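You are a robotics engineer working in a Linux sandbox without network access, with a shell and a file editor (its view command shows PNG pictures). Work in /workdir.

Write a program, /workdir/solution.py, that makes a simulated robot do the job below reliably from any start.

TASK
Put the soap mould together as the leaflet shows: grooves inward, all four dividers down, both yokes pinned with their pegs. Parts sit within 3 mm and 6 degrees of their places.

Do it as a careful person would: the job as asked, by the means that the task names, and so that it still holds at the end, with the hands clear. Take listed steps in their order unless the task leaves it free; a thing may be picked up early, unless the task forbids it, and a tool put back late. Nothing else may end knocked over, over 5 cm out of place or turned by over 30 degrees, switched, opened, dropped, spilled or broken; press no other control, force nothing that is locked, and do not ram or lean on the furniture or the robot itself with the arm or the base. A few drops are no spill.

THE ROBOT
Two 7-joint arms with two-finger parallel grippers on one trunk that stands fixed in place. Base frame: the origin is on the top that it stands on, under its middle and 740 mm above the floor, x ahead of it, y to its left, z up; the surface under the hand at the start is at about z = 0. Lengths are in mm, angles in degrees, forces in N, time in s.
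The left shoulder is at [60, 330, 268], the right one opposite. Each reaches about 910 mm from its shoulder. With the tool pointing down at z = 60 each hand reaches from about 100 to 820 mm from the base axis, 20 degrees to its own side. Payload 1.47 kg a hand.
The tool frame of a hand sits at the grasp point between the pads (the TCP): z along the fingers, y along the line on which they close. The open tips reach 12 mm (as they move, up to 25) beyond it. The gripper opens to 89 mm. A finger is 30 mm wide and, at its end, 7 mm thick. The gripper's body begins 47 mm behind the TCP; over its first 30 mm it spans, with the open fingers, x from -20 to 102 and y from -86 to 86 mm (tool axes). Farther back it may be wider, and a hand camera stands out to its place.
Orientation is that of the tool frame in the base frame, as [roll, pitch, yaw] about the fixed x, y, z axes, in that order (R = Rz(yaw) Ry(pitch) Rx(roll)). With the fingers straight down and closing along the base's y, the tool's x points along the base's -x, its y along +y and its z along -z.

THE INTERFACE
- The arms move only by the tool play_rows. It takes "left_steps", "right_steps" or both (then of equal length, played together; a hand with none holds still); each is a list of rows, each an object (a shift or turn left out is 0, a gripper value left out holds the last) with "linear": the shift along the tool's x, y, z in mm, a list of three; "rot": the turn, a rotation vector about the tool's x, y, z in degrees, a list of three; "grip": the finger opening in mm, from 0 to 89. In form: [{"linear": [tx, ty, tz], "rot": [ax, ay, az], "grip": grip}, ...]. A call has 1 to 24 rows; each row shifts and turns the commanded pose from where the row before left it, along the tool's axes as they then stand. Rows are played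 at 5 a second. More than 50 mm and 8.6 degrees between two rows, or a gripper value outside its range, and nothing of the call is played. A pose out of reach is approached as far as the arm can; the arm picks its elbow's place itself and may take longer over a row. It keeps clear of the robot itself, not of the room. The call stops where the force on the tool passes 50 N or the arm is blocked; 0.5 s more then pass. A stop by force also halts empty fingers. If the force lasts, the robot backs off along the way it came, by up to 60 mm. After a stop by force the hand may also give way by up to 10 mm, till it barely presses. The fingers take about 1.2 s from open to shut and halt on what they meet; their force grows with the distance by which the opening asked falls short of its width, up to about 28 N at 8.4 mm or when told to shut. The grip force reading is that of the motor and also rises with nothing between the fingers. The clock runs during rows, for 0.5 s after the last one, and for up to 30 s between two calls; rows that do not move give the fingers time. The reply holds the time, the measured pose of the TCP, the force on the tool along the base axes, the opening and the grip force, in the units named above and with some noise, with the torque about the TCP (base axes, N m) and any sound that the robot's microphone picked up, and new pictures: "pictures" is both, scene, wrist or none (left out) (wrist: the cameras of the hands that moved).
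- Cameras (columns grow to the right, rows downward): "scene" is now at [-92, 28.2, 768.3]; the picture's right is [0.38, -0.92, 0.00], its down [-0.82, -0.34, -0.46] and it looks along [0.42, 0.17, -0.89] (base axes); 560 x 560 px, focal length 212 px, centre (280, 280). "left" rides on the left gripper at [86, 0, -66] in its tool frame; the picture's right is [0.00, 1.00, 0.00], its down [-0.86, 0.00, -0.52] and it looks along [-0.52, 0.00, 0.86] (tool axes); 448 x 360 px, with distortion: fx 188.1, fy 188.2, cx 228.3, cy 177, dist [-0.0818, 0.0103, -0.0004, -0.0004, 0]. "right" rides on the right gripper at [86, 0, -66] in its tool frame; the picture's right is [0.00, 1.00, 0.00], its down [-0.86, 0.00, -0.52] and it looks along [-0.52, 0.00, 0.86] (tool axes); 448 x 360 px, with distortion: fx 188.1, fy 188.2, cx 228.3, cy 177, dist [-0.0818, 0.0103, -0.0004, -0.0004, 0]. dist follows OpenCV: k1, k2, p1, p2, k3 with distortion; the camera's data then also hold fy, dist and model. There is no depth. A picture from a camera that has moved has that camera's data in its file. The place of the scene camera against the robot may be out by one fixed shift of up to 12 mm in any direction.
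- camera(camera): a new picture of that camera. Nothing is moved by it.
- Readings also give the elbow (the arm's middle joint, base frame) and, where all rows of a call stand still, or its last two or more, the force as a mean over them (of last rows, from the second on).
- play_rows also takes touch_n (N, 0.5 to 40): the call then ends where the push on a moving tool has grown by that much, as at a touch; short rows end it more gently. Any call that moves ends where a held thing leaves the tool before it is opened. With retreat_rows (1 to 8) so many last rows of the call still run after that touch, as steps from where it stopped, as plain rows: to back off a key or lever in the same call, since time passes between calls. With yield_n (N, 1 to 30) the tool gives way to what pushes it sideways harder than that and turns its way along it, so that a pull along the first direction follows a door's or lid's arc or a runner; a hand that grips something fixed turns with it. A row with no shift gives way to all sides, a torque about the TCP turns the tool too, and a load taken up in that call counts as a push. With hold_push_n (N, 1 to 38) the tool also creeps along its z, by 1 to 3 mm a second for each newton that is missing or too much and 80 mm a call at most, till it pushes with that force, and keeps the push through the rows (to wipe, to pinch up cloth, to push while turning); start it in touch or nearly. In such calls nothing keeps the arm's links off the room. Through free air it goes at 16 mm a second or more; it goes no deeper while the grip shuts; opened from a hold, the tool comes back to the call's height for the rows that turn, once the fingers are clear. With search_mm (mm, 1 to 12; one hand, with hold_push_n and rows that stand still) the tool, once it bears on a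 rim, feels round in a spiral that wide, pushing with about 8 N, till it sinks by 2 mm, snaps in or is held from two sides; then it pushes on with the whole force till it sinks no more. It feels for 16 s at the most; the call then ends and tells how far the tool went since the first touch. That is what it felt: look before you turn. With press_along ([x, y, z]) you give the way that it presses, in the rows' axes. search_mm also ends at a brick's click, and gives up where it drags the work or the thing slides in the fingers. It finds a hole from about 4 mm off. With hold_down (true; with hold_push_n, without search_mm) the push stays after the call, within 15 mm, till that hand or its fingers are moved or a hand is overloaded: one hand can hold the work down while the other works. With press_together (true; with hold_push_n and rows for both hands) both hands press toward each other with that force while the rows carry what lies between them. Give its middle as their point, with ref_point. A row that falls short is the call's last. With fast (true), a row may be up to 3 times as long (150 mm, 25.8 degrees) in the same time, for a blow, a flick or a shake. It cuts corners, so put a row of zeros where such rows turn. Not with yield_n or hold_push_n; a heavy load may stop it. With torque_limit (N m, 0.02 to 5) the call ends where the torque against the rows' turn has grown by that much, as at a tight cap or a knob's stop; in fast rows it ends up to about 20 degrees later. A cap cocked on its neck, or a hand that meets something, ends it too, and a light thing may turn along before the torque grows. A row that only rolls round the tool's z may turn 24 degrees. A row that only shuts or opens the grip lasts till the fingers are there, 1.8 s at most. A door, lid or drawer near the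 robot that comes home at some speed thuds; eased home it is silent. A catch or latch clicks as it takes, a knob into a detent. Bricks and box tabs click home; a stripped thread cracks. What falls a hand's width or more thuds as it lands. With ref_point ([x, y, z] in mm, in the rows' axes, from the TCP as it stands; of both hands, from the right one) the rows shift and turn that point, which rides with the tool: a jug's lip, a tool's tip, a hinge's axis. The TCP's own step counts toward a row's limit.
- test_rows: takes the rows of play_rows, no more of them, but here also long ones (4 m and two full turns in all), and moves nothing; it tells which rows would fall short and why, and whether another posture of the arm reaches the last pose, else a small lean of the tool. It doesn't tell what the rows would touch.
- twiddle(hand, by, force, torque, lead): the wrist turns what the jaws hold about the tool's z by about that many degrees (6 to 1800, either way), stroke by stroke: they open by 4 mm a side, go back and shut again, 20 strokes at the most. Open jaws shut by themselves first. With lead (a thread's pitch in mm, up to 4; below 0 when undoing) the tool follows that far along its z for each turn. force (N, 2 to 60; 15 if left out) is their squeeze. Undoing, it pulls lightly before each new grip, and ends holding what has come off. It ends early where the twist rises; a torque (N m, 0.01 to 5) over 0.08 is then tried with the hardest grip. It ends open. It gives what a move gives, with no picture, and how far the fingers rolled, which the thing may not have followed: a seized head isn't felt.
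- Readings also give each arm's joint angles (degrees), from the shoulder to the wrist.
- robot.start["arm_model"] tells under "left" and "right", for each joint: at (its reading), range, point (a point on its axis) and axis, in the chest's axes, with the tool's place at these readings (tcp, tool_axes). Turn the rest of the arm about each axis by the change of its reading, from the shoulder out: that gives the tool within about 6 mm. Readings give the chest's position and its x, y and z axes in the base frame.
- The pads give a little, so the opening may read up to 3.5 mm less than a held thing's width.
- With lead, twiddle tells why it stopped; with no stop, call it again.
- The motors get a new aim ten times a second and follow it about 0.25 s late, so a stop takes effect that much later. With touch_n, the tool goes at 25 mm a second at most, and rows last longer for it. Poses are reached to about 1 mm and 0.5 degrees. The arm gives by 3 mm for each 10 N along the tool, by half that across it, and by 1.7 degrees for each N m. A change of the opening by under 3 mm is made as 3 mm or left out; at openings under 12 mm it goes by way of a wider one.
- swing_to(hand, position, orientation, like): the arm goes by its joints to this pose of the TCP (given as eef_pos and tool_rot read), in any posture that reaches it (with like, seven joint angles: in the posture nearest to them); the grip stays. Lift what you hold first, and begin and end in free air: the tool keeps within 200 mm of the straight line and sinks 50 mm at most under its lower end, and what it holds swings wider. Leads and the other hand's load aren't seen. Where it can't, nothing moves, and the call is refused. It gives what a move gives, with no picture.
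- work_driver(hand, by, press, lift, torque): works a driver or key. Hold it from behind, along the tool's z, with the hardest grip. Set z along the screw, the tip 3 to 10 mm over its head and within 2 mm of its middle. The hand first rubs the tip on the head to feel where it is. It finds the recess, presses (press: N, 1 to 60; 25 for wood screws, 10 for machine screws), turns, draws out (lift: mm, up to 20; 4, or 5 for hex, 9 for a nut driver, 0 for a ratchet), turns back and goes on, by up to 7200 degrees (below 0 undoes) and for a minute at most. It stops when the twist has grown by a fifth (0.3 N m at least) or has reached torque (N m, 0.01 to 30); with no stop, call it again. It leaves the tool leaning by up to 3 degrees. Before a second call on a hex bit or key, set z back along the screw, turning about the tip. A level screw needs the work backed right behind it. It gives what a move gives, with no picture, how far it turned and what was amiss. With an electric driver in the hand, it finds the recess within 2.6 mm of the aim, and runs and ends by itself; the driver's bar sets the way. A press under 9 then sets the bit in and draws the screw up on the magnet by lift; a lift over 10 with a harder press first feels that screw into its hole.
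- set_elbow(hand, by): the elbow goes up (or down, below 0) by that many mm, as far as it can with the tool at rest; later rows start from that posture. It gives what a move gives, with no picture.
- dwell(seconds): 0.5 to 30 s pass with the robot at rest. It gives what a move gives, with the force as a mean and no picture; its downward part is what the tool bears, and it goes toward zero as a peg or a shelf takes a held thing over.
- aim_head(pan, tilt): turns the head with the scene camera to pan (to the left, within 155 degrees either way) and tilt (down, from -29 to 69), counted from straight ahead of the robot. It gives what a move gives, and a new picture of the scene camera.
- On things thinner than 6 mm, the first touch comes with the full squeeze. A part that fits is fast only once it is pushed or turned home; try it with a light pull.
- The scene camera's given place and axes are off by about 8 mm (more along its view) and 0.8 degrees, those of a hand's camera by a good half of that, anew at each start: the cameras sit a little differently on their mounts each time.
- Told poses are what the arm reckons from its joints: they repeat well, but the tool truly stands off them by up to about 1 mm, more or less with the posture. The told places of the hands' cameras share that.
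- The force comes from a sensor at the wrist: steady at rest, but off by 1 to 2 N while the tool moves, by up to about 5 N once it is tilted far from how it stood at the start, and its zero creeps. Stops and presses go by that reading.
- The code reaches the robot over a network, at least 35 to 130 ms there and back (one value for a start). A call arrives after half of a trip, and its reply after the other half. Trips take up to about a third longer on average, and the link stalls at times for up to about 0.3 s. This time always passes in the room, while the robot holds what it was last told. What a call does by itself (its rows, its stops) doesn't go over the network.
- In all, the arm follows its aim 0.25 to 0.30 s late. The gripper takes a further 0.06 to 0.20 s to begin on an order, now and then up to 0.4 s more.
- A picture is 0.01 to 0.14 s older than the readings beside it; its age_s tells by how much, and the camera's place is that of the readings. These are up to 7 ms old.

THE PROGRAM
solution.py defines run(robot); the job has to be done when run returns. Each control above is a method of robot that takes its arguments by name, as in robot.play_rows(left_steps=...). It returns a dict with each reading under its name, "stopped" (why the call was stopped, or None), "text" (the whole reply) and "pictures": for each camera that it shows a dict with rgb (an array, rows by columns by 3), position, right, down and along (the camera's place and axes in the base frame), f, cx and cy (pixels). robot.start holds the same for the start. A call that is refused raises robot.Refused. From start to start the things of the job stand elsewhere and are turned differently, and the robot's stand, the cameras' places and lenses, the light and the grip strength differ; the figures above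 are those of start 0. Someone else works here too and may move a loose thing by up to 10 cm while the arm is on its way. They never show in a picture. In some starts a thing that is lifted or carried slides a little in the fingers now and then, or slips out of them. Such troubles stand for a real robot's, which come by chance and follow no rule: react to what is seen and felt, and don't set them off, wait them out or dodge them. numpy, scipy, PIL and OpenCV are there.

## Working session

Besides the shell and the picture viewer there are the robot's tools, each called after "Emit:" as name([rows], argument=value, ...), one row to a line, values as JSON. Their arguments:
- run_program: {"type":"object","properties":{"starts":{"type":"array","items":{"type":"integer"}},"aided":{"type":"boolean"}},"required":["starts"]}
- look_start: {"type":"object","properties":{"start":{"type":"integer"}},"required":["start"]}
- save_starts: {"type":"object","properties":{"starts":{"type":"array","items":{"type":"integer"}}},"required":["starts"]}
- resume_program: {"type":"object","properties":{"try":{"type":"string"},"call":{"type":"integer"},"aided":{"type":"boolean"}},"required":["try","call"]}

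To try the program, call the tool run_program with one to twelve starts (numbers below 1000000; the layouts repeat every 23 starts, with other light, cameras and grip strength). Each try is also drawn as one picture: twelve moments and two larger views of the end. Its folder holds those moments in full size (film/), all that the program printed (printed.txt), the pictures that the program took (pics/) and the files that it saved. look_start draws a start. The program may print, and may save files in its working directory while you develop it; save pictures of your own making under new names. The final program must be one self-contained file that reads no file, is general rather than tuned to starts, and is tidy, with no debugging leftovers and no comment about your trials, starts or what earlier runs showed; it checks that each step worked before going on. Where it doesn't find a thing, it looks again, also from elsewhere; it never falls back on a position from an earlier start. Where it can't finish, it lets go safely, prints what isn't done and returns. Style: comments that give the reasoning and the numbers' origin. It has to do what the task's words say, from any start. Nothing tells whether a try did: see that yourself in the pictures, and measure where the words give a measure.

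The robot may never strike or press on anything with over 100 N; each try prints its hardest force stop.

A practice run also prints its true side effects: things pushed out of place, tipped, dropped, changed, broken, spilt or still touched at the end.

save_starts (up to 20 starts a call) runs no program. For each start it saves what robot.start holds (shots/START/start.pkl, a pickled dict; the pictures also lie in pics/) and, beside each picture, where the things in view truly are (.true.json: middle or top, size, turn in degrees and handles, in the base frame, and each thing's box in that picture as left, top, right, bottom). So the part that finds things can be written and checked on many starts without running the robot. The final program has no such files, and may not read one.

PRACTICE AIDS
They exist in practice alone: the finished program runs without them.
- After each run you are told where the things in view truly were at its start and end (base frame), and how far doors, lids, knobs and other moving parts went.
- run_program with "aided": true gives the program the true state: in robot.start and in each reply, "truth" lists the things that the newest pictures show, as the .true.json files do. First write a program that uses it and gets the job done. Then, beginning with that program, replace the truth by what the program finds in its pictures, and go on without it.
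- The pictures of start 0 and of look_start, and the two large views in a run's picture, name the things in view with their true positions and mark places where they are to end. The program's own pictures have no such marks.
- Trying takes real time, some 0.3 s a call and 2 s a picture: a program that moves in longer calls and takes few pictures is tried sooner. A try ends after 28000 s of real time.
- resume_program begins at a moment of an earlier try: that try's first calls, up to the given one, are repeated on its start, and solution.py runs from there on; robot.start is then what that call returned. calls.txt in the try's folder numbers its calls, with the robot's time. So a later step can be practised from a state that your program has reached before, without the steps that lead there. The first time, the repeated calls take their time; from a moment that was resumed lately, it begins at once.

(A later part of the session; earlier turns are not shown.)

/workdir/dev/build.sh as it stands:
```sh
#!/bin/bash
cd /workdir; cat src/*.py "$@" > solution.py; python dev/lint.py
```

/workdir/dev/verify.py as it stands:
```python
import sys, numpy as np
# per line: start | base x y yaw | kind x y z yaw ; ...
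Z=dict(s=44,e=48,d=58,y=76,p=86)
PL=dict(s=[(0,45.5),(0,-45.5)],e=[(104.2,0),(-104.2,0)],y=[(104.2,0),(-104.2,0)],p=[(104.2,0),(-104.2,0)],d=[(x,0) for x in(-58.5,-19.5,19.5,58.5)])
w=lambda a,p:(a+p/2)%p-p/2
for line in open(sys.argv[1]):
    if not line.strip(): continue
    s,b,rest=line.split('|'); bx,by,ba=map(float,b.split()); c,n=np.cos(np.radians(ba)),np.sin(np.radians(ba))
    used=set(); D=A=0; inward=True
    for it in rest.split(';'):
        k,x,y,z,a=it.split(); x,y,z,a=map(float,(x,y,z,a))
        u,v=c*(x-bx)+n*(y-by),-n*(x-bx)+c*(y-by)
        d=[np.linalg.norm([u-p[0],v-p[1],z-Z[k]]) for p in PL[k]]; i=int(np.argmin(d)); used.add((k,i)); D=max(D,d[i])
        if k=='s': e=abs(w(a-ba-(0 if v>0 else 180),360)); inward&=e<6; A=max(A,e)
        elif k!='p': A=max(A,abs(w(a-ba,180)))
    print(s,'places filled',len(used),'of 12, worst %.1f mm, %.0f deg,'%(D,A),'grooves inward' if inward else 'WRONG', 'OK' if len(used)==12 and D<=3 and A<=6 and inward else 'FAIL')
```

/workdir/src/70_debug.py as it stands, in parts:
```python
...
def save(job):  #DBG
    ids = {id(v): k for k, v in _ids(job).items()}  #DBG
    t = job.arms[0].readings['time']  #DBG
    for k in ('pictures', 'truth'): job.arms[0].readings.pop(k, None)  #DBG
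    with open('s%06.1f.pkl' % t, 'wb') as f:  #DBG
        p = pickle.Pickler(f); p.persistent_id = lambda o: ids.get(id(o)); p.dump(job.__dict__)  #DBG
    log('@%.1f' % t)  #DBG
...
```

Emit:
run_program(starts=[113,114,115,116,117,118,119,120,121,122])

```text
start 113: the program ran to its end; ended at 815 s after 429 calls; force stops 0; side effects: none; picture: runs/035_start113/film.png
truly, at the start (base frame, mm): mould base middle [243.0, 233.0, 10.0], turned -81.0 degrees; grooved side middle [234.0, 588.0, 33.0], turned 90.0 degrees; end block middle [387.0, 268.0, 28.0], turned 38.0 degrees; blue yoke middle [287.0, 623.0, 15.0], turned -11.0 degrees; locking peg middle [413.0, -53.0, 25.0], turned -77.0 degrees; grooved side middle [116.0, -72.0, 33.0], turned -108.0 degrees; end block middle [457.0, 379.0, 28.0], turned -20.0 degrees; blue yoke middle [410.0, 524.0, 15.0], turned -49.0 degrees; locking peg middle [513.0, -192.0, 25.0], turned 41.0 degrees; divider middle [334.0, 10.0, 42.0], turned -96.0 degrees; divider middle [329.0, -40.0, 42.0], turned -96.0 degrees; divider middle [324.0, -90.0, 42.0], turned -96.0 degrees; divider middle [318.0, -139.0, 42.0], turned -96.0 degrees; divider holder middle [323.0, -95.0, 9.0], turned -96.0 degrees; leaflet middle [625.0, 193.0, 133.0], turned -84.0 degrees
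truly, at the end (base frame, mm): mould base middle [245.0, 231.0, 10.0], turned -82.0 degrees; grooved side middle [290.0, 238.0, 44.0], turned -81.0 degrees; end block middle [229.0, 334.0, 48.0], turned 98.0 degrees; blue yoke middle [261.0, 127.0, 76.0], turned 98.0 degrees; locking peg middle [228.0, 333.0, 86.0], turned 112.0 degrees; grooved side middle [200.0, 224.0, 44.0], turned 99.0 degrees; blue yoke middle [229.0, 333.0, 76.0], turned -81.0 degrees; locking peg middle [261.0, 128.0, 86.0], turned -70.0 degrees; divider middle [236.0, 289.0, 58.0], turned -81.0 degrees; divider middle [243.0, 250.0, 58.0], turned -82.0 degrees; divider middle [248.0, 212.0, 58.0], turned -82.0 degrees; divider middle [254.0, 173.0, 58.0], turned -82.0 degrees; divider holder middle [323.0, -95.0, 9.0], turned -96.0 degrees; leaflet middle [625.0, 193.0, 133.0], turned -84.0 degrees
Trying again: the fingers did not get hold of the yoke.
The mould is put together.

start 114: the program ran to its end; ended at 805 s after 426 calls; force stops 0; side effects: none; picture: runs/035_start114/film.png
truly, at the start (base frame, mm): mould base middle [181.0, 55.0, 10.0], turned -95.0 degrees; grooved side middle [186.0, 415.0, 33.0], turned 103.0 degrees; end block middle [343.0, 336.0, 28.0], turned -116.0 degrees; blue yoke middle [416.0, 436.0, 15.0], turned -113.0 degrees; locking peg middle [206.0, -279.0, 25.0], turned 121.0 degrees; grooved side middle [266.0, -286.0, 33.0], turned -88.0 degrees; end block middle [343.0, -5.0, 28.0], turned 26.0 degrees; blue yoke middle [380.0, 232.0, 15.0], turned -62.0 degrees; locking peg middle [505.0, -304.0, 25.0], turned 137.0 degrees; divider middle [404.0, -113.0, 42.0], turned -98.0 degrees; divider middle [397.0,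 -163.0, 42.0], turned -98.0 degrees; divider middle [390.0, -212.0, 42.0], turned -98.0 degrees; divider middle [383.0, -262.0, 42.0], turned -98.0 degrees; divider holder middle [389.0, -217.0, 9.0], turned -98.0 degrees; leaflet middle [629.0, 63.0, 133.0], turned -94.0 degrees
truly, at the end (base frame, mm): mould base middle [183.0, 50.0, 10.0], turned -95.0 degrees; grooved side middle [138.0, 53.0, 44.0], turned 85.0 degrees; end block middle [192.0, 154.0, 48.0], turned -95.0 degrees; blue yoke middle [192.0, 153.0, 76.0], turned -94.0 degrees; locking peg middle [192.0, 153.0, 86.0], turned 91.0 degrees; grooved side middle [229.0, 46.0, 44.0], turned -95.0 degrees; end block middle [175.0, -54.0, 48.0], turned -95.0 degrees; blue yoke middle [175.0, -54.0, 76.0], turned -95.0 degrees; locking peg middle [176.0, -54.0, 86.0], turned 140.0 degrees; divider middle [182.0, 30.0, 58.0], turned -95.0 degrees; divider middle [185.0, 69.0, 58.0], turned -95.0 degrees; divider middle [188.0, 108.0, 58.0], turned 85.0 degrees; divider middle [178.0, -9.0, 58.0], turned 85.0 degrees; divider holder middle [389.0, -217.0, 9.0], turned -98.0 degrees
The mould is put together.

start 115: the program ran to its end; ended at 770 s after 415 calls; force stops 0; side effects: none; picture: runs/035_start115/film.png
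truly, at the start (base frame, mm): mould base middle [322.0, 222.0, 10.0], turned -77.0 degrees; grooved side middle [242.0, 544.0, 33.0], turned 92.0 degrees; end block middle [163.0, 220.0, 28.0], turned 12.0 degrees; blue yoke middle [147.0, 499.0, 15.0], turned 146.0 degrees; locking peg middle [291.0, 26.0, 25.0], turned -107.0 degrees; grooved side middle [141.0, -55.0, 33.0], turned -92.0 degrees; end block middle [422.0, 469.0, 28.0], turned 1.0 degrees; blue yoke middle [346.0, 574.0, 15.0], turned -162.0 degrees; locking peg middle [470.0, -63.0, 25.0], turned -29.0 degrees; divider middle [337.0, -48.0, 42.0], turned -81.0 degrees; divider middle [344.0, -98.0, 42.0], turned -81.0 degrees; divider middle [352.0, -147.0, 42.0], turned -81.0 degrees; divider middle [360.0, -197.0, 42.0], turned -81.0 degrees; leaflet middle [599.0, 236.0, 133.0], turned -85.0 degrees; divider holder middle [353.0, -152.0, 9.0], turned -81.0 degrees; soap pot middle [630.0, 690.0, 65.0], turned -82.0 degrees
truly, at the end (base frame, mm): mould base middle [323.0, 223.0, 10.0], turned -77.0 degrees; grooved side middle [368.0, 232.0, 44.0], turned -77.0 degrees; end block middle [301.0, 323.0, 48.0], turned 103.0 degrees; blue yoke middle [301.0, 323.0, 76.0], turned 103.0 degrees; locking peg middle [302.0, 323.0, 86.0], turned -4.0 degrees; grooved side middle [279.0, 212.0, 44.0], turned 103.0 degrees; end block middle [347.0, 121.0, 48.0], turned -77.0 degrees; blue yoke middle [347.0, 121.0, 76.0], turned 103.0 degrees; locking peg middle [347.0, 121.0, 86.0], turned 73.0 degrees; divider middle [328.0, 203.0, 58.0], turned -77.0 degrees; divider middle [319.0, 241.0, 58.0], turned -77.0 degrees; divider middle [336.0, 165.0, 58.0], turned -77.0 degrees; divider middle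 [310.0, 279.0, 58.0], turned -77.0 degrees; leaflet middle [599.0, 236.0, 133.0], turned -85.0 degrees; divider holder middle [353.0, -152.0, 9.0], turned -81.0 degrees
The mould is put together.

start 116: the program ran to its end; ended at 741 s after 417 calls; force stops 0; side effects: none; picture: runs/035_start116/film.png
truly, at the start (base frame, mm): mould base middle [231.0, -118.0, 10.0], turned -176.0 degrees; grooved side middle [282.0, 299.0, 33.0], turned 79.0 degrees; end block middle [402.0, 275.0, 28.0], turned 105.0 degrees; blue yoke middle [432.0, 124.0, 15.0], turned 3.0 degrees; locking peg middle [163.0, -462.0, 25.0], turned 160.0 degrees; grooved side middle [247.0, -408.0, 33.0], turned -90.0 degrees; end block middle [165.0, 137.0, 28.0], turned -86.0 degrees; blue yoke middle [460.0, 419.0, 15.0], turned -25.0 degrees; locking peg middle [499.0, -363.0, 25.0], turned 5.0 degrees; divider middle [350.0, -299.0, 42.0], turned -89.0 degrees; divider middle [350.0, -349.0, 42.0], turned -89.0 degrees; divider middle [351.0, -399.0, 42.0], turned -89.0 degrees; divider middle [351.0, -449.0, 42.0], turned -89.0 degrees; leaflet middle [606.0, -106.0, 133.0], turned -94.0 degrees; divider holder middle [351.0, -404.0, 9.0], turned -89.0 degrees
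truly, at the end (base frame, mm): mould base middle [230.0, -116.0, 10.0], turned -176.0 degrees; grooved side middle [227.0, -71.0, 44.0], turned 4.0 degrees; end block middle [334.0, -109.0, 48.0], turned 4.0 degrees; blue yoke middle [335.0, -109.0, 76.0], turned 4.0 degrees; locking peg middle [127.0, -124.0, 86.0], turned -112.0 degrees; grooved side middle [234.0, -162.0, 44.0], turned -176.0 degrees; end block middle [126.0, -123.0, 48.0], turned -176.0 degrees; blue yoke middle [127.0, -123.0, 76.0], turned 4.0 degrees; locking peg middle [335.0, -109.0, 86.0], turned -140.0 degrees; divider middle [172.0, -120.0, 58.0], turned 4.0 degrees; divider middle [289.0, -113.0, 58.0], turned 4.0 degrees; divider middle [211.0, -118.0, 58.0], turned 4.0 degrees; divider middle [250.0, -115.0, 58.0], turned 4.0 degrees; soap pot middle [630.0, 440.0, 65.0], turned -82.0 degrees
The mould is put together.

start 117: the program ran to its end; ended at 1068 s after 534 calls; force stops 0; side effects: none; picture: runs/035_start117/film.png
truly, at the start (base frame, mm): mould base middle [240.0, 16.0, 10.0], turned -89.0 degrees; grooved side middle [249.0, 366.0, 33.0], turned 96.0 degrees; end block middle [36.0, 216.0, 28.0], turned -170.0 degrees; blue yoke middle [449.0, 241.0, 15.0], turned 57.0 degrees; grooved side middle [176.0, -308.0, 33.0], turned -80.0 degrees; end block middle [391.0, 131.0, 28.0], turned 59.0 degrees; blue yoke middle [291.0, 548.0, 15.0], turned 77.0 degrees; divider middle [442.0, -122.0, 42.0], turned -100.0 degrees; divider middle [434.0, -171.0, 42.0], turned -100.0 degrees; divider middle [426.0, -220.0, 42.0], turned -100.0 degrees; divider middle [417.0, -270.0, 42.0], turned -100.0 degrees; divider holder middle [425.0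, -225.0, 9.0], turned -100.0 degrees; leaflet middle [634.0, -77.0, 133.0], turned -95.0 degrees
truly, at the end (base frame, mm): mould base middle [241.0, 14.0, 10.0], turned -89.0 degrees; grooved side middle [287.0, 15.0, 44.0], turned -89.0 degrees; end block middle [238.0, 118.0, 48.0], turned -89.0 degrees; blue yoke middle [243.0, -89.0, 76.0], turned 91.0 degrees; locking peg middle [239.0, 118.0, 86.0], turned -7.0 degrees; grooved side middle [196.0, 13.0, 44.0], turned 91.0 degrees; end block middle [243.0, -90.0, 48.0], turned 91.0 degrees; blue yoke middle [238.0, 118.0, 76.0], turned 91.0 degrees; locking peg middle [244.0, -90.0, 86.0], turned 156.0 degrees; divider middle [240.0, 33.0, 58.0], turned -89.0 degrees; divider middle [242.0, -45.0, 58.0], turned -89.0 degrees; divider middle [240.0, 72.0, 58.0], turned -89.0 degrees; divider middle [241.0, -6.0, 58.0], turned -89.0 degrees; divider holder middle [425.0, -225.0, 9.0], turned -100.0 degrees; soap pot middle [630.0, 490.0, 65.0], turned -82.0 degrees
Trying again: the grooved side did not go down.
Trying again: the grooved side has slipped out of the fingers.
Trying again: the grooved side did not go down.
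Trying again: the grooved side has slipped out of the fingers.
The mould is put together.

start 118: the program ran to its end; ended at 840 s after 445 calls; force stops 0; side effects: none; picture: runs/035_start118/film.png
truly, at the start (base frame, mm): mould base middle [287.0, 132.0, 10.0], turned -90.0 degrees; grooved side middle [237.0, 452.0, 33.0], turned 98.0 degrees; end block middle [154.0, 127.0, 28.0], turned 42.0 degrees; blue yoke middle [415.0, 397.0, 15.0], turned 106.0 degrees; locking peg middle [205.0, -253.0, 25.0], turned 168.0 degrees; grooved side middle [127.0, -116.0, 33.0], turned -70.0 degrees; end block middle [405.0, 262.0, 28.0], turned -169.0 degrees; blue yoke middle [413.0, 527.0, 15.0], turned 93.0 degrees; locking peg middle [443.0, -261.0, 25.0], turned -174.0 degrees; divider middle [336.0, -102.0, 42.0], turned -92.0 degrees; divider middle [334.0, -152.0, 42.0], turned -92.0 degrees; divider middle [332.0, -202.0, 42.0], turned -92.0 degrees; divider middle [330.0, -252.0, 42.0], turned -92.0 degrees; divider holder middle [332.0, -207.0, 9.0], turned -92.0 degrees; leaflet middle [619.0, 178.0, 133.0], turned -92.0 degrees; soap pot middle [630.0, 590.0, 65.0], turned -82.0 degrees
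truly, at the end (base frame, mm): mould base middle [290.0, 131.0, 10.0], turned -91.0 degrees; grooved side middle [335.0, 130.0, 44.0], turned -91.0 degrees; end block middle [291.0, 234.0, 48.0], turned 89.0 degrees; blue yoke middle [291.0, 233.0, 76.0], turned -91.0 degrees; locking peg middle [292.0, 234.0, 86.0], turned 140.0 degrees; grooved side middle [244.0, 131.0, 44.0], turned 89.0 degrees; end block middle [289.0, 26.0, 48.0], turned -91.0 degrees; blue yoke middle [289.0, 26.0, 76.0], turned 90.0 degrees; locking peg middle [289.0, 27.0, 86.0], turned -175.0 degrees; divider middle [290.0, 111.0, 58.0], turned -91.0 degrees; divider middle [291.0, 189.0, 58.0], turned -91.0 degrees; divider middle [289.0, 72.0, 58.0], turned -91.0 degrees; divider middle [289.0, 150.0, 58.0], turned -91.0 degrees; divider holder middle [332.0, -207.0, 9.0], turned -92.0 degrees; leaflet middle [619.0, 178.0, 133.0], turned -92.0 degrees
Trying again: the fingers did not get hold of the yoke.
The mould is put together.

start 119: the program ran to its end; ended at 894 s after 476 calls; force stops 0; side effects: none; picture: runs/035_start119/film.png
truly, at the start (base frame, mm): mould base middle [242.0, 16.0, 10.0], turned -93.0 degrees; grooved side middle [250.0, 315.0, 33.0], turned 99.0 degrees; end block middle [358.0, -76.0, 28.0], turned -168.0 degrees; blue yoke middle [413.0, 153.0, 15.0], turned -36.0 degrees; locking peg middle [412.0, -185.0, 25.0], turned 9.0 degrees; grooved side middle [185.0, -329.0, 33.0], turned -84.0 degrees; end block middle [461.0, 276.0, 28.0], turned -178.0 degrees; blue yoke middle [357.0, 401.0, 15.0], turned -132.0 degrees; locking peg middle [441.0, -348.0, 25.0], turned -80.0 degrees; divider middle [329.0, -224.0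, 42.0], turned -93.0 degrees; divider middle [327.0, -273.0, 42.0], turned -93.0 degrees; divider middle [325.0, -323.0, 42.0], turned -93.0 degrees; divider middle [323.0, -373.0, 42.0], turned -93.0 degrees; divider holder middle [325.0, -328.0, 9.0], turned -93.0 degrees; leaflet middle [629.0, 16.0, 133.0], turned -91.0 degrees
truly, at the end (base frame, mm): mould base middle [246.0, 14.0, 10.0], turned -94.0 degrees; grooved side middle [292.0, 11.0, 44.0], turned -93.0 degrees; end block middle [252.0, 118.0, 48.0], turned 86.0 degrees; blue yoke middle [240.0, -89.0, 76.0], turned -94.0 degrees; locking peg middle [240.0, -90.0, 86.0], turned -25.0 degrees; grooved side middle [201.0, 17.0, 44.0], turned 86.0 degrees; end block middle [240.0, -90.0, 48.0], turned 86.0 degrees; blue yoke middle [252.0, 118.0, 76.0], turned -93.0 degrees; locking peg middle [252.0, 118.0, 86.0], turned 98.0 degrees; divider middle [245.0, -6.0, 58.0], turned -94.0 degrees; divider middle [249.0, 72.0, 58.0], turned -94.0 degrees; divider middle [242.0, -45.0, 58.0], turned -94.0 degrees; divider middle [247.0, 33.0, 58.0], turned 86.0 degrees; divider holder middle [325.0, -329.0, 9.0], turned -93.0 degrees; leaflet middle [629.0, 16.0, 133.0], turned -91.0 degrees
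Trying again: the grooved side did not go down.
The mould is put together.

start 120: the program ran to its end; ended at 763 s after 406 calls; force stops 0; side effects: none; picture: runs/035_start120/film.png
truly, at the start (base frame, mm): mould base middle [313.0, 276.0, 10.0], turned -7.0 degrees; end block middle [407.0, 520.0, 28.0], turned -77.0 degrees; blue yoke middle [73.0, 503.0, 15.0], turned 17.0 degrees; locking peg middle [239.0, 154.0, 25.0], turned 108.0 degrees; grooved side middle [166.0, -23.0, 33.0], turned -101.0 degrees; end block middle [435.0, 444.0, 28.0], turned -163.0 degrees; blue yoke middle [418.0, 726.0, 15.0], turned 48.0 degrees; locking peg middle [498.0, 135.0, 25.0], turned -46.0 degrees; divider middle [442.0, 63.0, 42.0], turned -108.0 degrees; divider middle [427.0, 16.0, 42.0], turned -108.0 degrees; divider middle [411.0, -32.0, 42.0], turned -108.0 degrees; divider middle [396.0, -80.0, 42.0], turned -108.0 degrees; divider holder middle [410.0, -37.0, 9.0], turned -108.0 degrees; leaflet middle [608.0, 377.0, 133.0], turned -91.0 degrees
truly, at the end (base frame, mm): mould base middle [316.0, 277.0, 10.0], turned -8.0 degrees; grooved side middle [322.0, 322.0, 44.0], turned -8.0 degrees; end block middle [213.0, 291.0, 48.0], turned -8.0 degrees; blue yoke middle [214.0, 290.0, 76.0], turned 173.0 degrees; locking peg middle [213.0, 291.0, 86.0], turned 178.0 degrees; grooved side middle [310.0, 231.0, 44.0], turned 173.0 degrees; end block middle [419.0, 264.0, 48.0], turned 172.0 degrees; blue yoke middle [420.0, 264.0, 76.0], turned 172.0 degrees; locking peg middle [419.0, 264.0, 86.0], turned 170.0 degrees; divider middle [258.0, 284.0, 58.0], turned -7.0 degrees; divider middle [296.0, 279.0, 58.0],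 turned -8.0 degrees; divider middle [374.0, 269.0, 58.0], turned 172.0 degrees; divider middle [335.0, 274.0, 58.0], turned 172.0 degrees; leaflet middle [608.0, 377.0, 133.0], turned -91.0 degrees; divider holder middle [410.0, -37.0, 9.0], turned -108.0 degrees
The mould is put together.

start 121: the program ran to its end; ended at 971 s after 506 calls; force stops 0; side effects: none; picture: runs/035_start121/film.png
truly, at the start (base frame, mm): mould base middle [176.0, 14.0, 10.0], turned -99.0 degrees; grooved side middle [215.0, 358.0, 33.0], turned 88.0 degrees; end block middle [154.0, 283.0, 28.0], turned -29.0 degrees; blue yoke middle [406.0, 315.0, 15.0], turned -101.0 degrees; locking peg middle [90.0, -216.0, 25.0], turned -9.0 degrees; grooved side middle [241.0, -324.0, 33.0], turned -108.0 degrees; end block middle [418.0, 167.0, 28.0], turned 40.0 degrees; blue yoke middle [307.0, 422.0, 15.0], turned 146.0 degrees; locking peg middle [369.0, -109.0, 25.0], turned 112.0 degrees; divider middle [387.0, -211.0, 42.0], turned -92.0 degrees; divider middle [385.0, -261.0, 42.0], turned -92.0 degrees; divider middle [384.0, -311.0, 42.0], turned -92.0 degrees; divider middle [383.0, -361.0, 42.0], turned -92.0 degrees; divider holder middle [384.0, -316.0, 9.0], turned -92.0 degrees; leaflet middle [640.0, -78.0, 133.0], turned -90.0 degrees
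truly, at the end (base frame, mm): mould base middle [177.0, 15.0, 10.0], turned -99.0 degrees; grooved side middle [133.0, 23.0, 44.0], turned 81.0 degrees; end block middle [160.0, -87.0, 48.0], turned 80.0 degrees; blue yoke middle [195.0, 117.0, 76.0], turned -100.0 degrees; locking peg middle [160.0, -88.0, 86.0], turned 9.0 degrees; grooved side middle [222.0, 8.0, 44.0], turned -100.0 degrees; end block middle [195.0, 118.0, 48.0], turned 80.0 degrees; blue yoke middle [160.0, -88.0, 76.0], turned 80.0 degrees; locking peg middle [195.0, 117.0, 86.0], turned -167.0 degrees; divider middle [181.0, 35.0, 58.0], turned -99.0 degrees; divider middle [187.0, 73.0, 58.0], turned -99.0 degrees; divider middle [168.0, -42.0, 58.0], turned 80.0 degrees; divider middle [174.0, -3.0, 58.0], turned -100.0 degrees; divider holder middle [384.0, -316.0, 9.0], turned -92.0 degrees
Trying again: the end block has slipped out of the fingers.
The mould is put together.

start 122: the program ran to its end; ended at 804 s after 424 calls; force stops 0; side effects: none; picture: runs/035_start122/film.png
truly, at the start (base frame, mm): mould base middle [304.0, 49.0, 10.0], turned -17.0 degrees; grooved side middle [240.0, 467.0, 33.0], turned 88.0 degrees; end block middle [182.0, 232.0, 28.0], turned -90.0 degrees; blue yoke middle [409.0, 511.0, 15.0], turned -178.0 degrees; locking peg middle [172.0, -106.0, 25.0], turned -8.0 degrees; grooved side middle [235.0, -220.0, 33.0], turned -90.0 degrees; end block middle [394.0, 234.0, 28.0], turned 131.0 degrees; locking peg middle [86.0, -168.0, 25.0], turned -162.0 degrees; divider middle [328.0, -130.0, 42.0], turned -73.0 degrees; divider middle [343.0, -178.0, 42.0], turned -73.0 degrees; divider middle [358.0, -226.0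, 42.0], turned -73.0 degrees; divider middle [372.0, -273.0, 42.0], turned -73.0 degrees; divider holder middle [359.0, -230.0, 9.0], turned -73.0 degrees; leaflet middle [641.0, 180.0, 133.0], turned -91.0 degrees
truly, at the end (base frame, mm): mould base middle [305.0, 49.0, 10.0], turned -18.0 degrees; grooved side middle [291.0, 6.0, 44.0], turned 163.0 degrees; end block middle [205.0, 81.0, 48.0], turned 162.0 degrees; blue yoke middle [404.0, 18.0, 76.0], turned 162.0 degrees; locking peg middle [404.0, 18.0, 86.0], turned 65.0 degrees; grooved side middle [319.0, 93.0, 44.0], turned -17.0 degrees; end block middle [404.0, 18.0, 48.0], turned 162.0 degrees; blue yoke middle [205.0, 81.0, 76.0], turned 163.0 degrees; locking peg middle [205.0, 81.0, 86.0], turned 156.0 degrees; divider middle [323.0, 43.0, 58.0], turned 162.0 degrees; divider middle [249.0, 67.0, 58.0], turned -18.0 degrees; divider middle [286.0, 54.0, 58.0], turned -18.0 degrees; divider middle [360.0, 31.0, 58.0], turned -18.0 degrees; divider holder middle [359.0, -230.0, 9.0], turned -73.0 degrees; leaflet middle [641.0, 180.0, 133.0], turned -91.0 degrees
The mould is put together.
```

```bash
cd /workdir/dev && cat > ends2.txt <<'E'
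113|245 231 -82|s 290 238 44 -81;e 229 334 48 98;y 261 127 76 98;p 228 333 86 0;s 200 224 44 99;y 229 333 76 -81;p 261 128 86 0;d 236 289 58 -81;d 243 250 58 -82;d 248 212 58 -82;d 254 173 58 -82
114|183 50 -95|s 138 53 44 85;e 192 154 48 -95;y 192 153 76 -94;p 192 153 86 0;s 229 46 44 -95;e 175 -54 48 -95;y 175 -54 76 -95;p 176 -54 86 0;d 182 30 58 -95;d 185 69 58 -95;d 188 108 58 85;d 178 -9 58 85
115|323 223 -77|s 368 232 44 -77;e 301 323 48 103;y 301 323 76 103;p 302 323 86 0;s 279 212 44 103;e 347 121 48 -77;y 347 121 76 103;p 347 121 86 0;d 328 203 58 -77;d 319 241 58 -77;d 336 165 58 -77;d 310 279 58 -77
116|230 -116 -176|s 227 -71 44 4;e 334 -109 48 4;y 335 -109 76 4;p 127 -124 86 0;s 234 -162 44 -176;e 126 -123 48 -176;y 127 -123 76 4;p 335 -109 86 0;d 172 -120 58 4;d 289 -113 58 4;d 211 -118 58 4;d 250 -115 58 4
117|241 14 -89|s 287 15 44 -89;e 238 118 48 -89;y 243 -89 76 91;p 239 118 86 0;s 196 13 44 91;e 243 -90 48 91;y 238 118 76 91;p 244 -90 86 0;d 240 33 58 -89;d 242 -45 58 -89;d 240 72 58 -89;d 241 -6 58 -89
118|290 131 -91|s 335 130 44 -91;e 291 234 48 89;y 291 233 76 -91;p 292 234 86 0;s 244 131 44 89;e 289 26 48 -91;y 289 26 76 90;p 289 27 86 0;d 290 111 58 -91;d 291 189 58 -91;d 289 72 58 -91;d 289 150 58 -91
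119|246 14 -94|s 292 11 44 -93;e 252 118 48 86;y 240 -89 76 -94;p 240 -90 86 0;s 201 17 44 86;e 240 -90 48 86;y 252 118 76 -93;p 252 118 86 0;d 245 -6 58 -94;d 249 72 58 -94;d 242 -45 58 -94;d 247 33 58 86
120|316 277 -8|s 322 322 44 -8;e 213 291 48 -8;y 214 290 76 173;p 213 291 86 0;s 310 231 44 173;e 419 264 48 172;y 420 264 76 172;p 419 264 86 0;d 258 284 58 -7;d 296 279 58 -8;d 374 269 58 172;d 335 274 58 172
121|177 15 -99|s 133 23 44 81;e 160 -87 48 80;y 195 117 76 -100;p 160 -88 86 0;s 222 8 44 -100;e 195 118 48 80;y 160 -88 76 80;p 195 117 86 0;d 181 35 58 -99;d 187 73 58 -99;d 168 -42 58 80;d 174 -3 58 -100
122|305 49 -18|s 291 6 44 163;e 205 81 48 162;y 404 18 76 162;p 404 18 86 0;s 319 93 44 -17;e 404 18 48 162;y 205 81 76 163;p 205 81 86 0;d 323 43 58 162;d 249 67 58 -18;d 286 54 58 -18;d 360 31 58 -18
E
python verify.py ends2.txt; cp ../solution.py solution_23of23.py; ls ../runs/035_start113/pics | tail -20; head -5 ../runs/035_start113/calls.txt; tail -30 ../runs/035_start113/calls.txt | cut -c1-200
```

```text
113 places filled 11 of 12, worst 2.8 mm, 1 deg, grooves inward FAIL
114 places filled 12 of 12, worst 2.1 mm, 1 deg, grooves inward OK
115 places filled 12 of 12, worst 2.9 mm, 0 deg, grooves inward OK
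116 places filled 12 of 12, worst 1.3 mm, 0 deg, grooves inward OK
117 places filled 12 of 12, worst 1.2 mm, 0 deg, grooves inward OK
118 places filled 12 of 12, worst 2.3 mm, 1 deg, grooves inward OK
119 places filled 12 of 12, worst 1.6 mm, 1 deg, grooves inward OK
120 places filled 12 of 12, worst 1.9 mm, 1 deg, grooves inward OK
121 places filled 12 of 12, worst 1.9 mm, 1 deg, grooves inward OK
122 places filled 12 of 12, worst 1.2 mm, 1 deg, grooves inward OK
421_right.json
421_right.png
431_right.json
431_right.png
433_right.json
433_right.png
440_right.json
440_right.png
450_left.json
450_left.png
459_left.json
459_left.png
462_left.json
462_left.png
469_left.json
469_left.png
474_left.json
474_left.png
477_left.json
477_left.png
1 1.0 s play_rows
2 2.1 s play_rows
3 5.9 s swing_to
4 9.2 s swing_to
5 9.3 s camera
400 766.1 s swing_to
401 768.6 s play_rows
402 770.1 s play_rows
403 770.2 s camera
404 771.2 s play_rows
405 773.6 s play_rows
406 775.1 s play_rows
407 777.2 s play_rows
408 778.7 s play_rows
409 781.4 s play_rows
410 784.7 s swing_to
411 785.5 s play_rows
412 785.6 s camera
413 792.9 s play_rows
414 793.0 s camera
415 794.7 s play_rows
416 797.6 s play_rows
417 799.7 s play_rows
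418 801.2 s play_rows
419 802.4 s play_rows
420 804.1 s play_rows
421 804.2 s camera
422 806.5 s play_rows
423 807.8 s swing_to
424 808.7 s play_rows
425 810.6 s play_rows
426 810.7 s camera
427 813.5 s swing_to
428 814.4 s play_rows
429 814.5 s camera
```

```bash
cd /workdir/runs/035_start113 && python - <<'E'
import json,glob,numpy as np
from PIL import Image
fs=sorted(glob.glob('pics/*.png'))[-9:]
W=Image.new('RGB',(448*3,360*3))
for i,f in enumerate(fs):
    W.paste(Image.open(f).convert('RGB').resize((448,360)),(448*(i%3),360*(i//3)))
print(fs)
W.save('/workdir/dev/m113.png')
E
ls /workdir/shots | head -3; ls /workdir/shots/1/pics 2>/dev/null; head -c 700 /workdir/shots/1/pics/*scene.true.json
```

```text
['pics/431_right.png', 'pics/433_right.png', 'pics/440_right.png', 'pics/450_left.png', 'pics/459_left.png', 'pics/462_left.png', 'pics/469_left.png', 'pics/474_left.png', 'pics/477_left.png']
0
1
10
000_left.json
000_left.png
000_left.true.json
000_right.json
000_right.png
000_right.true.json
000_scene.json
000_scene.png
000_scene.true.json
{"time_s": 0.0, "things": [{"name": "mould base", "centre": [231.0, -118.0, 10.0], "size": [300.0, 144.0, 20.0], "yaw": -176.0, "tilt": 0, "foot_top_z": [0.0, 20.0], "box": [271, 248, 335, 342]}, {"name": "grooved side", "centre": [282.0, 299.0, 33.0], "size": [260.0, 16.0, 66.0], "yaw": 79.0, "tilt": 0, "foot_top_z": [0.0, 66.0], "box": [121, 274, 211, 294]}, {"name": "end block", "centre": [402.0, 275.0, 28.0], "size": [18.0, 83.0, 57.0], "yaw": 105.0, "tilt": 0, "foot_top_z": [0.0, 57.0], "box": [171, 238, 186, 267]}, {"name": "blue yoke", "centre": [432.0, 124.0, 15.0], "size": [20.0, 136.0, 30.0], "yaw": 3.0, "tilt": 0, "foot_top_z": [0.0, 30.0], "box": [204, 237, 245, 251]}, {"name": "
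```

View /workdir/dev/m113.png

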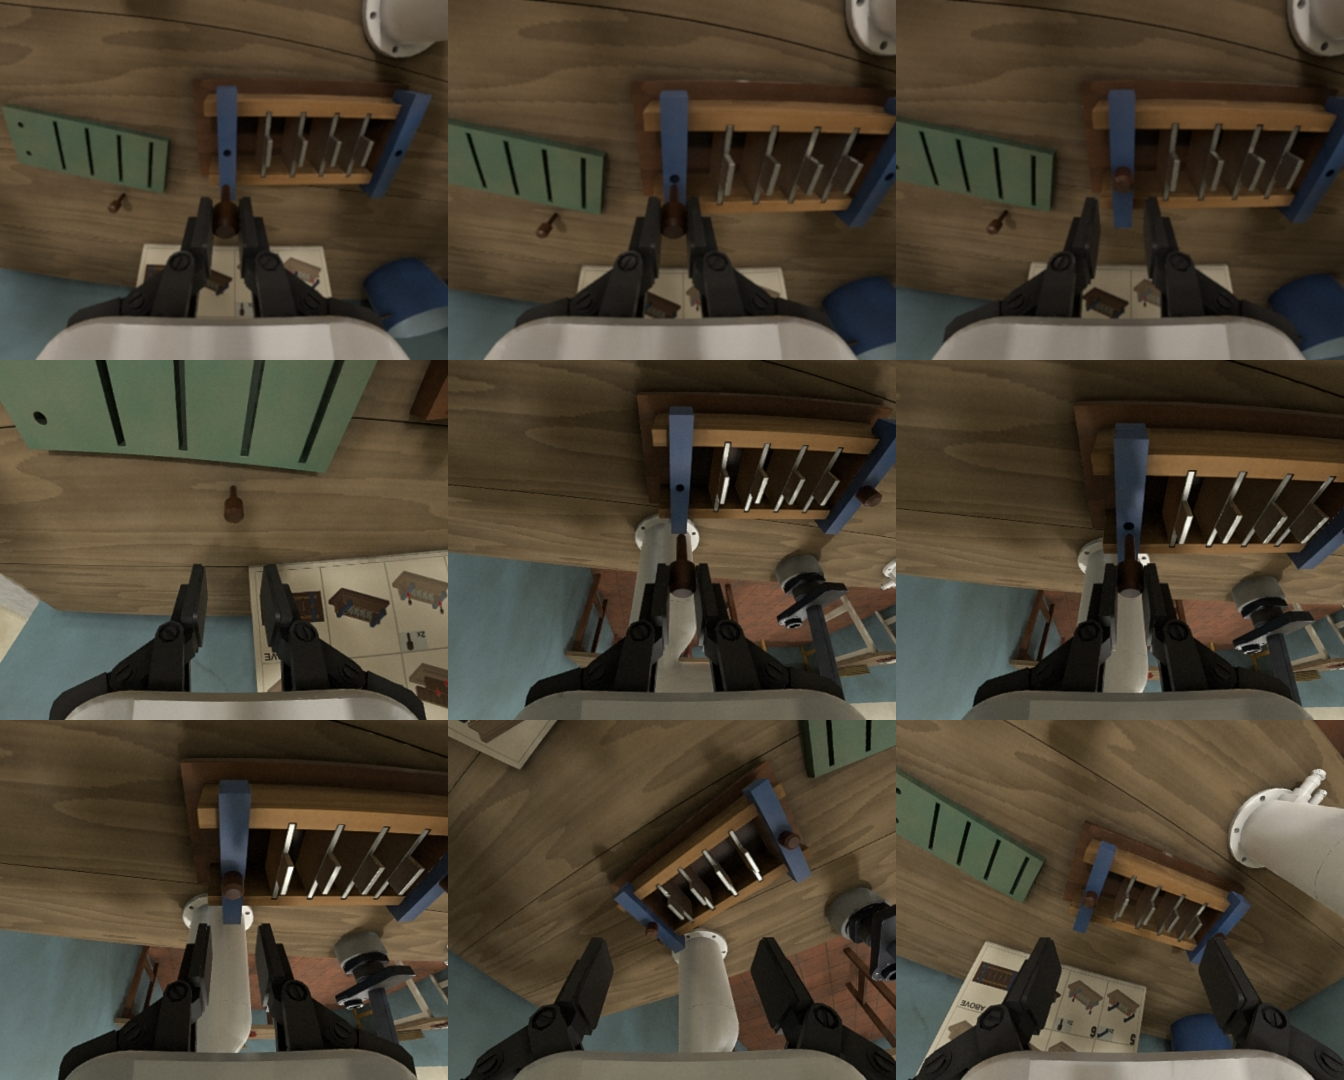

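```bash
cd /workdir/runs/035_start113 && python - <<'E'
import json,glob,numpy as np
from PIL import Image
fs=sorted(glob.glob('pics/*.png'))
print(len(fs),[f[5:-4] for f in fs])
fs=fs[-27:-9]
W=Image.new('RGB',(336*5,270*4))
for i,f in enumerate(fs):
    W.paste(Image.open(f).convert('RGB').resize((336,270)),(336*(i%5),270*(i//5)))
print(fs)
W.save('/workdir/dev/m113b.png')
E
```

```text
70 ['000_left', '000_right', '000_scene', '006_left', '009_left', '011_left', '014_left', '015_right', '017_right', '020_right', '022_right', '029_left', '034_left', '042_right', '047_right', '054_left', '067_left', '070_left', '083_left', '089_left', '101_left', '104_left', '116_left', '122_left', '132_left', '135_left', '155_left', '160_left', '170_left', '172_left', '192_left', '197_left', '207_left', '209_left', '229_left', '234_left', '244_left', '246_left', '265_left', '271_left', '280_left', '283_left', '302_left', '307_left', '317_left', '319_left', '338_left', '343_left', '353_left', '357_left', '360_left', '363_left', '367_left', '378_left', '380_left', '388_left', '394_left', '403_left', '405_left', '413_left', '421_right', '431_right', '433_right', '440_right', '450_left', '459_left', '462_left', '469_left', '474_left', '477_left']
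['pics/307_left.png', 'pics/317_left.png', 'pics/319_left.png', 'pics/338_left.png', 'pics/343_left.png', 'pics/353_left.png', 'pics/357_left.png', 'pics/360_left.png', 'pics/363_left.png', 'pics/367_left.png', 'pics/378_left.png', 'pics/380_left.png', 'pics/388_left.png', 'pics/394_left.png', 'pics/403_left.png', 'pics/405_left.png', 'pics/413_left.png', 'pics/421_right.png']
```

View /workdir/dev/m113b.png

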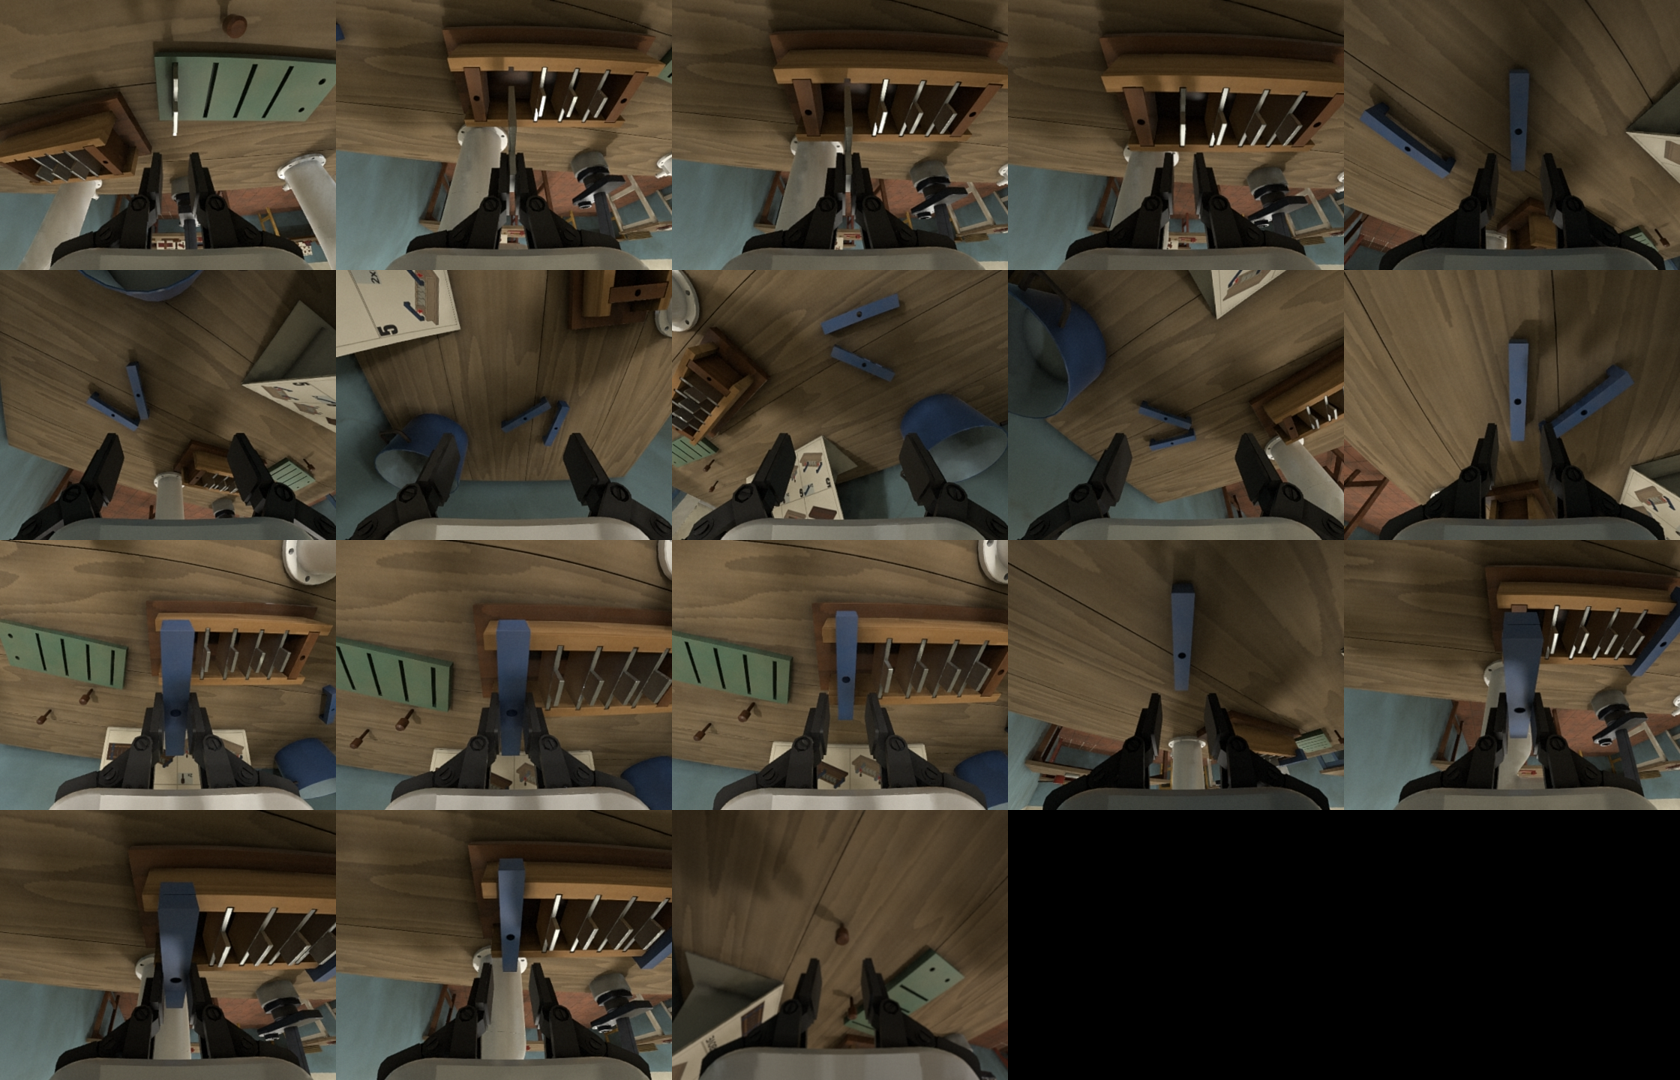

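```bash
cd /workdir && bash dev/build.sh && cat dev/lg.sh dev/sm.sh dev/tru.py && wc solution.py
```

```text
lint ok
unused: ['HOLDER_FLOOR']
#!/bin/bash
# compact log
sed -e 's/array(//g; s/np.float64(//g; s/stopped in row/row/; s/  */ /g; s/\[ /[/g' /workdir/runs/$1/log.txt
#!/bin/bash
# summary of troubles in runs: sm.sh 023
for d in /workdir/runs/$1_start*; do echo "== $(basename $d) $(tail -1 $d/calls.txt | cut -d' ' -f1-3)"; sed -e 's/array(//g; s/np.float64(//g; s/  */ /g; s/\[ /[/g' $d/log.txt | awk '/^room/{r=1} /^@/{t=$1} /TROUBLE|GIVE|REFUSED|NOWAY|^ in |^ push|^over|^feel|^put|^take/{print t,$0;next} r&&/^find/{print t,$0}' | cut -c1-${2:-130}; done
import sys,pickle
L=pickle.load(open('/workdir/runs/%s/looks.pkl'%sys.argv[1],'rb'));t0,t1=map(float,sys.argv[2:4]);seen=[]
for p,h,o,e,hue,tr,tm in L:
    new=[(x['name'].split()[-1],x['centre'],x['yaw'],x['tilt'],x['foot_top_z']) for x in tr or []]
    new=[n for n in new if n not in seen];seen+=new
    if t0<=tm<=t1 and new: print('%.0f'%tm,h[0],' | '.join('%s %d,%d,%d y%d t%d z%d'%(n,*c,y,t,f[0]) for n,c,y,t,f in new))
  2159  15099 114010 solution.py
```

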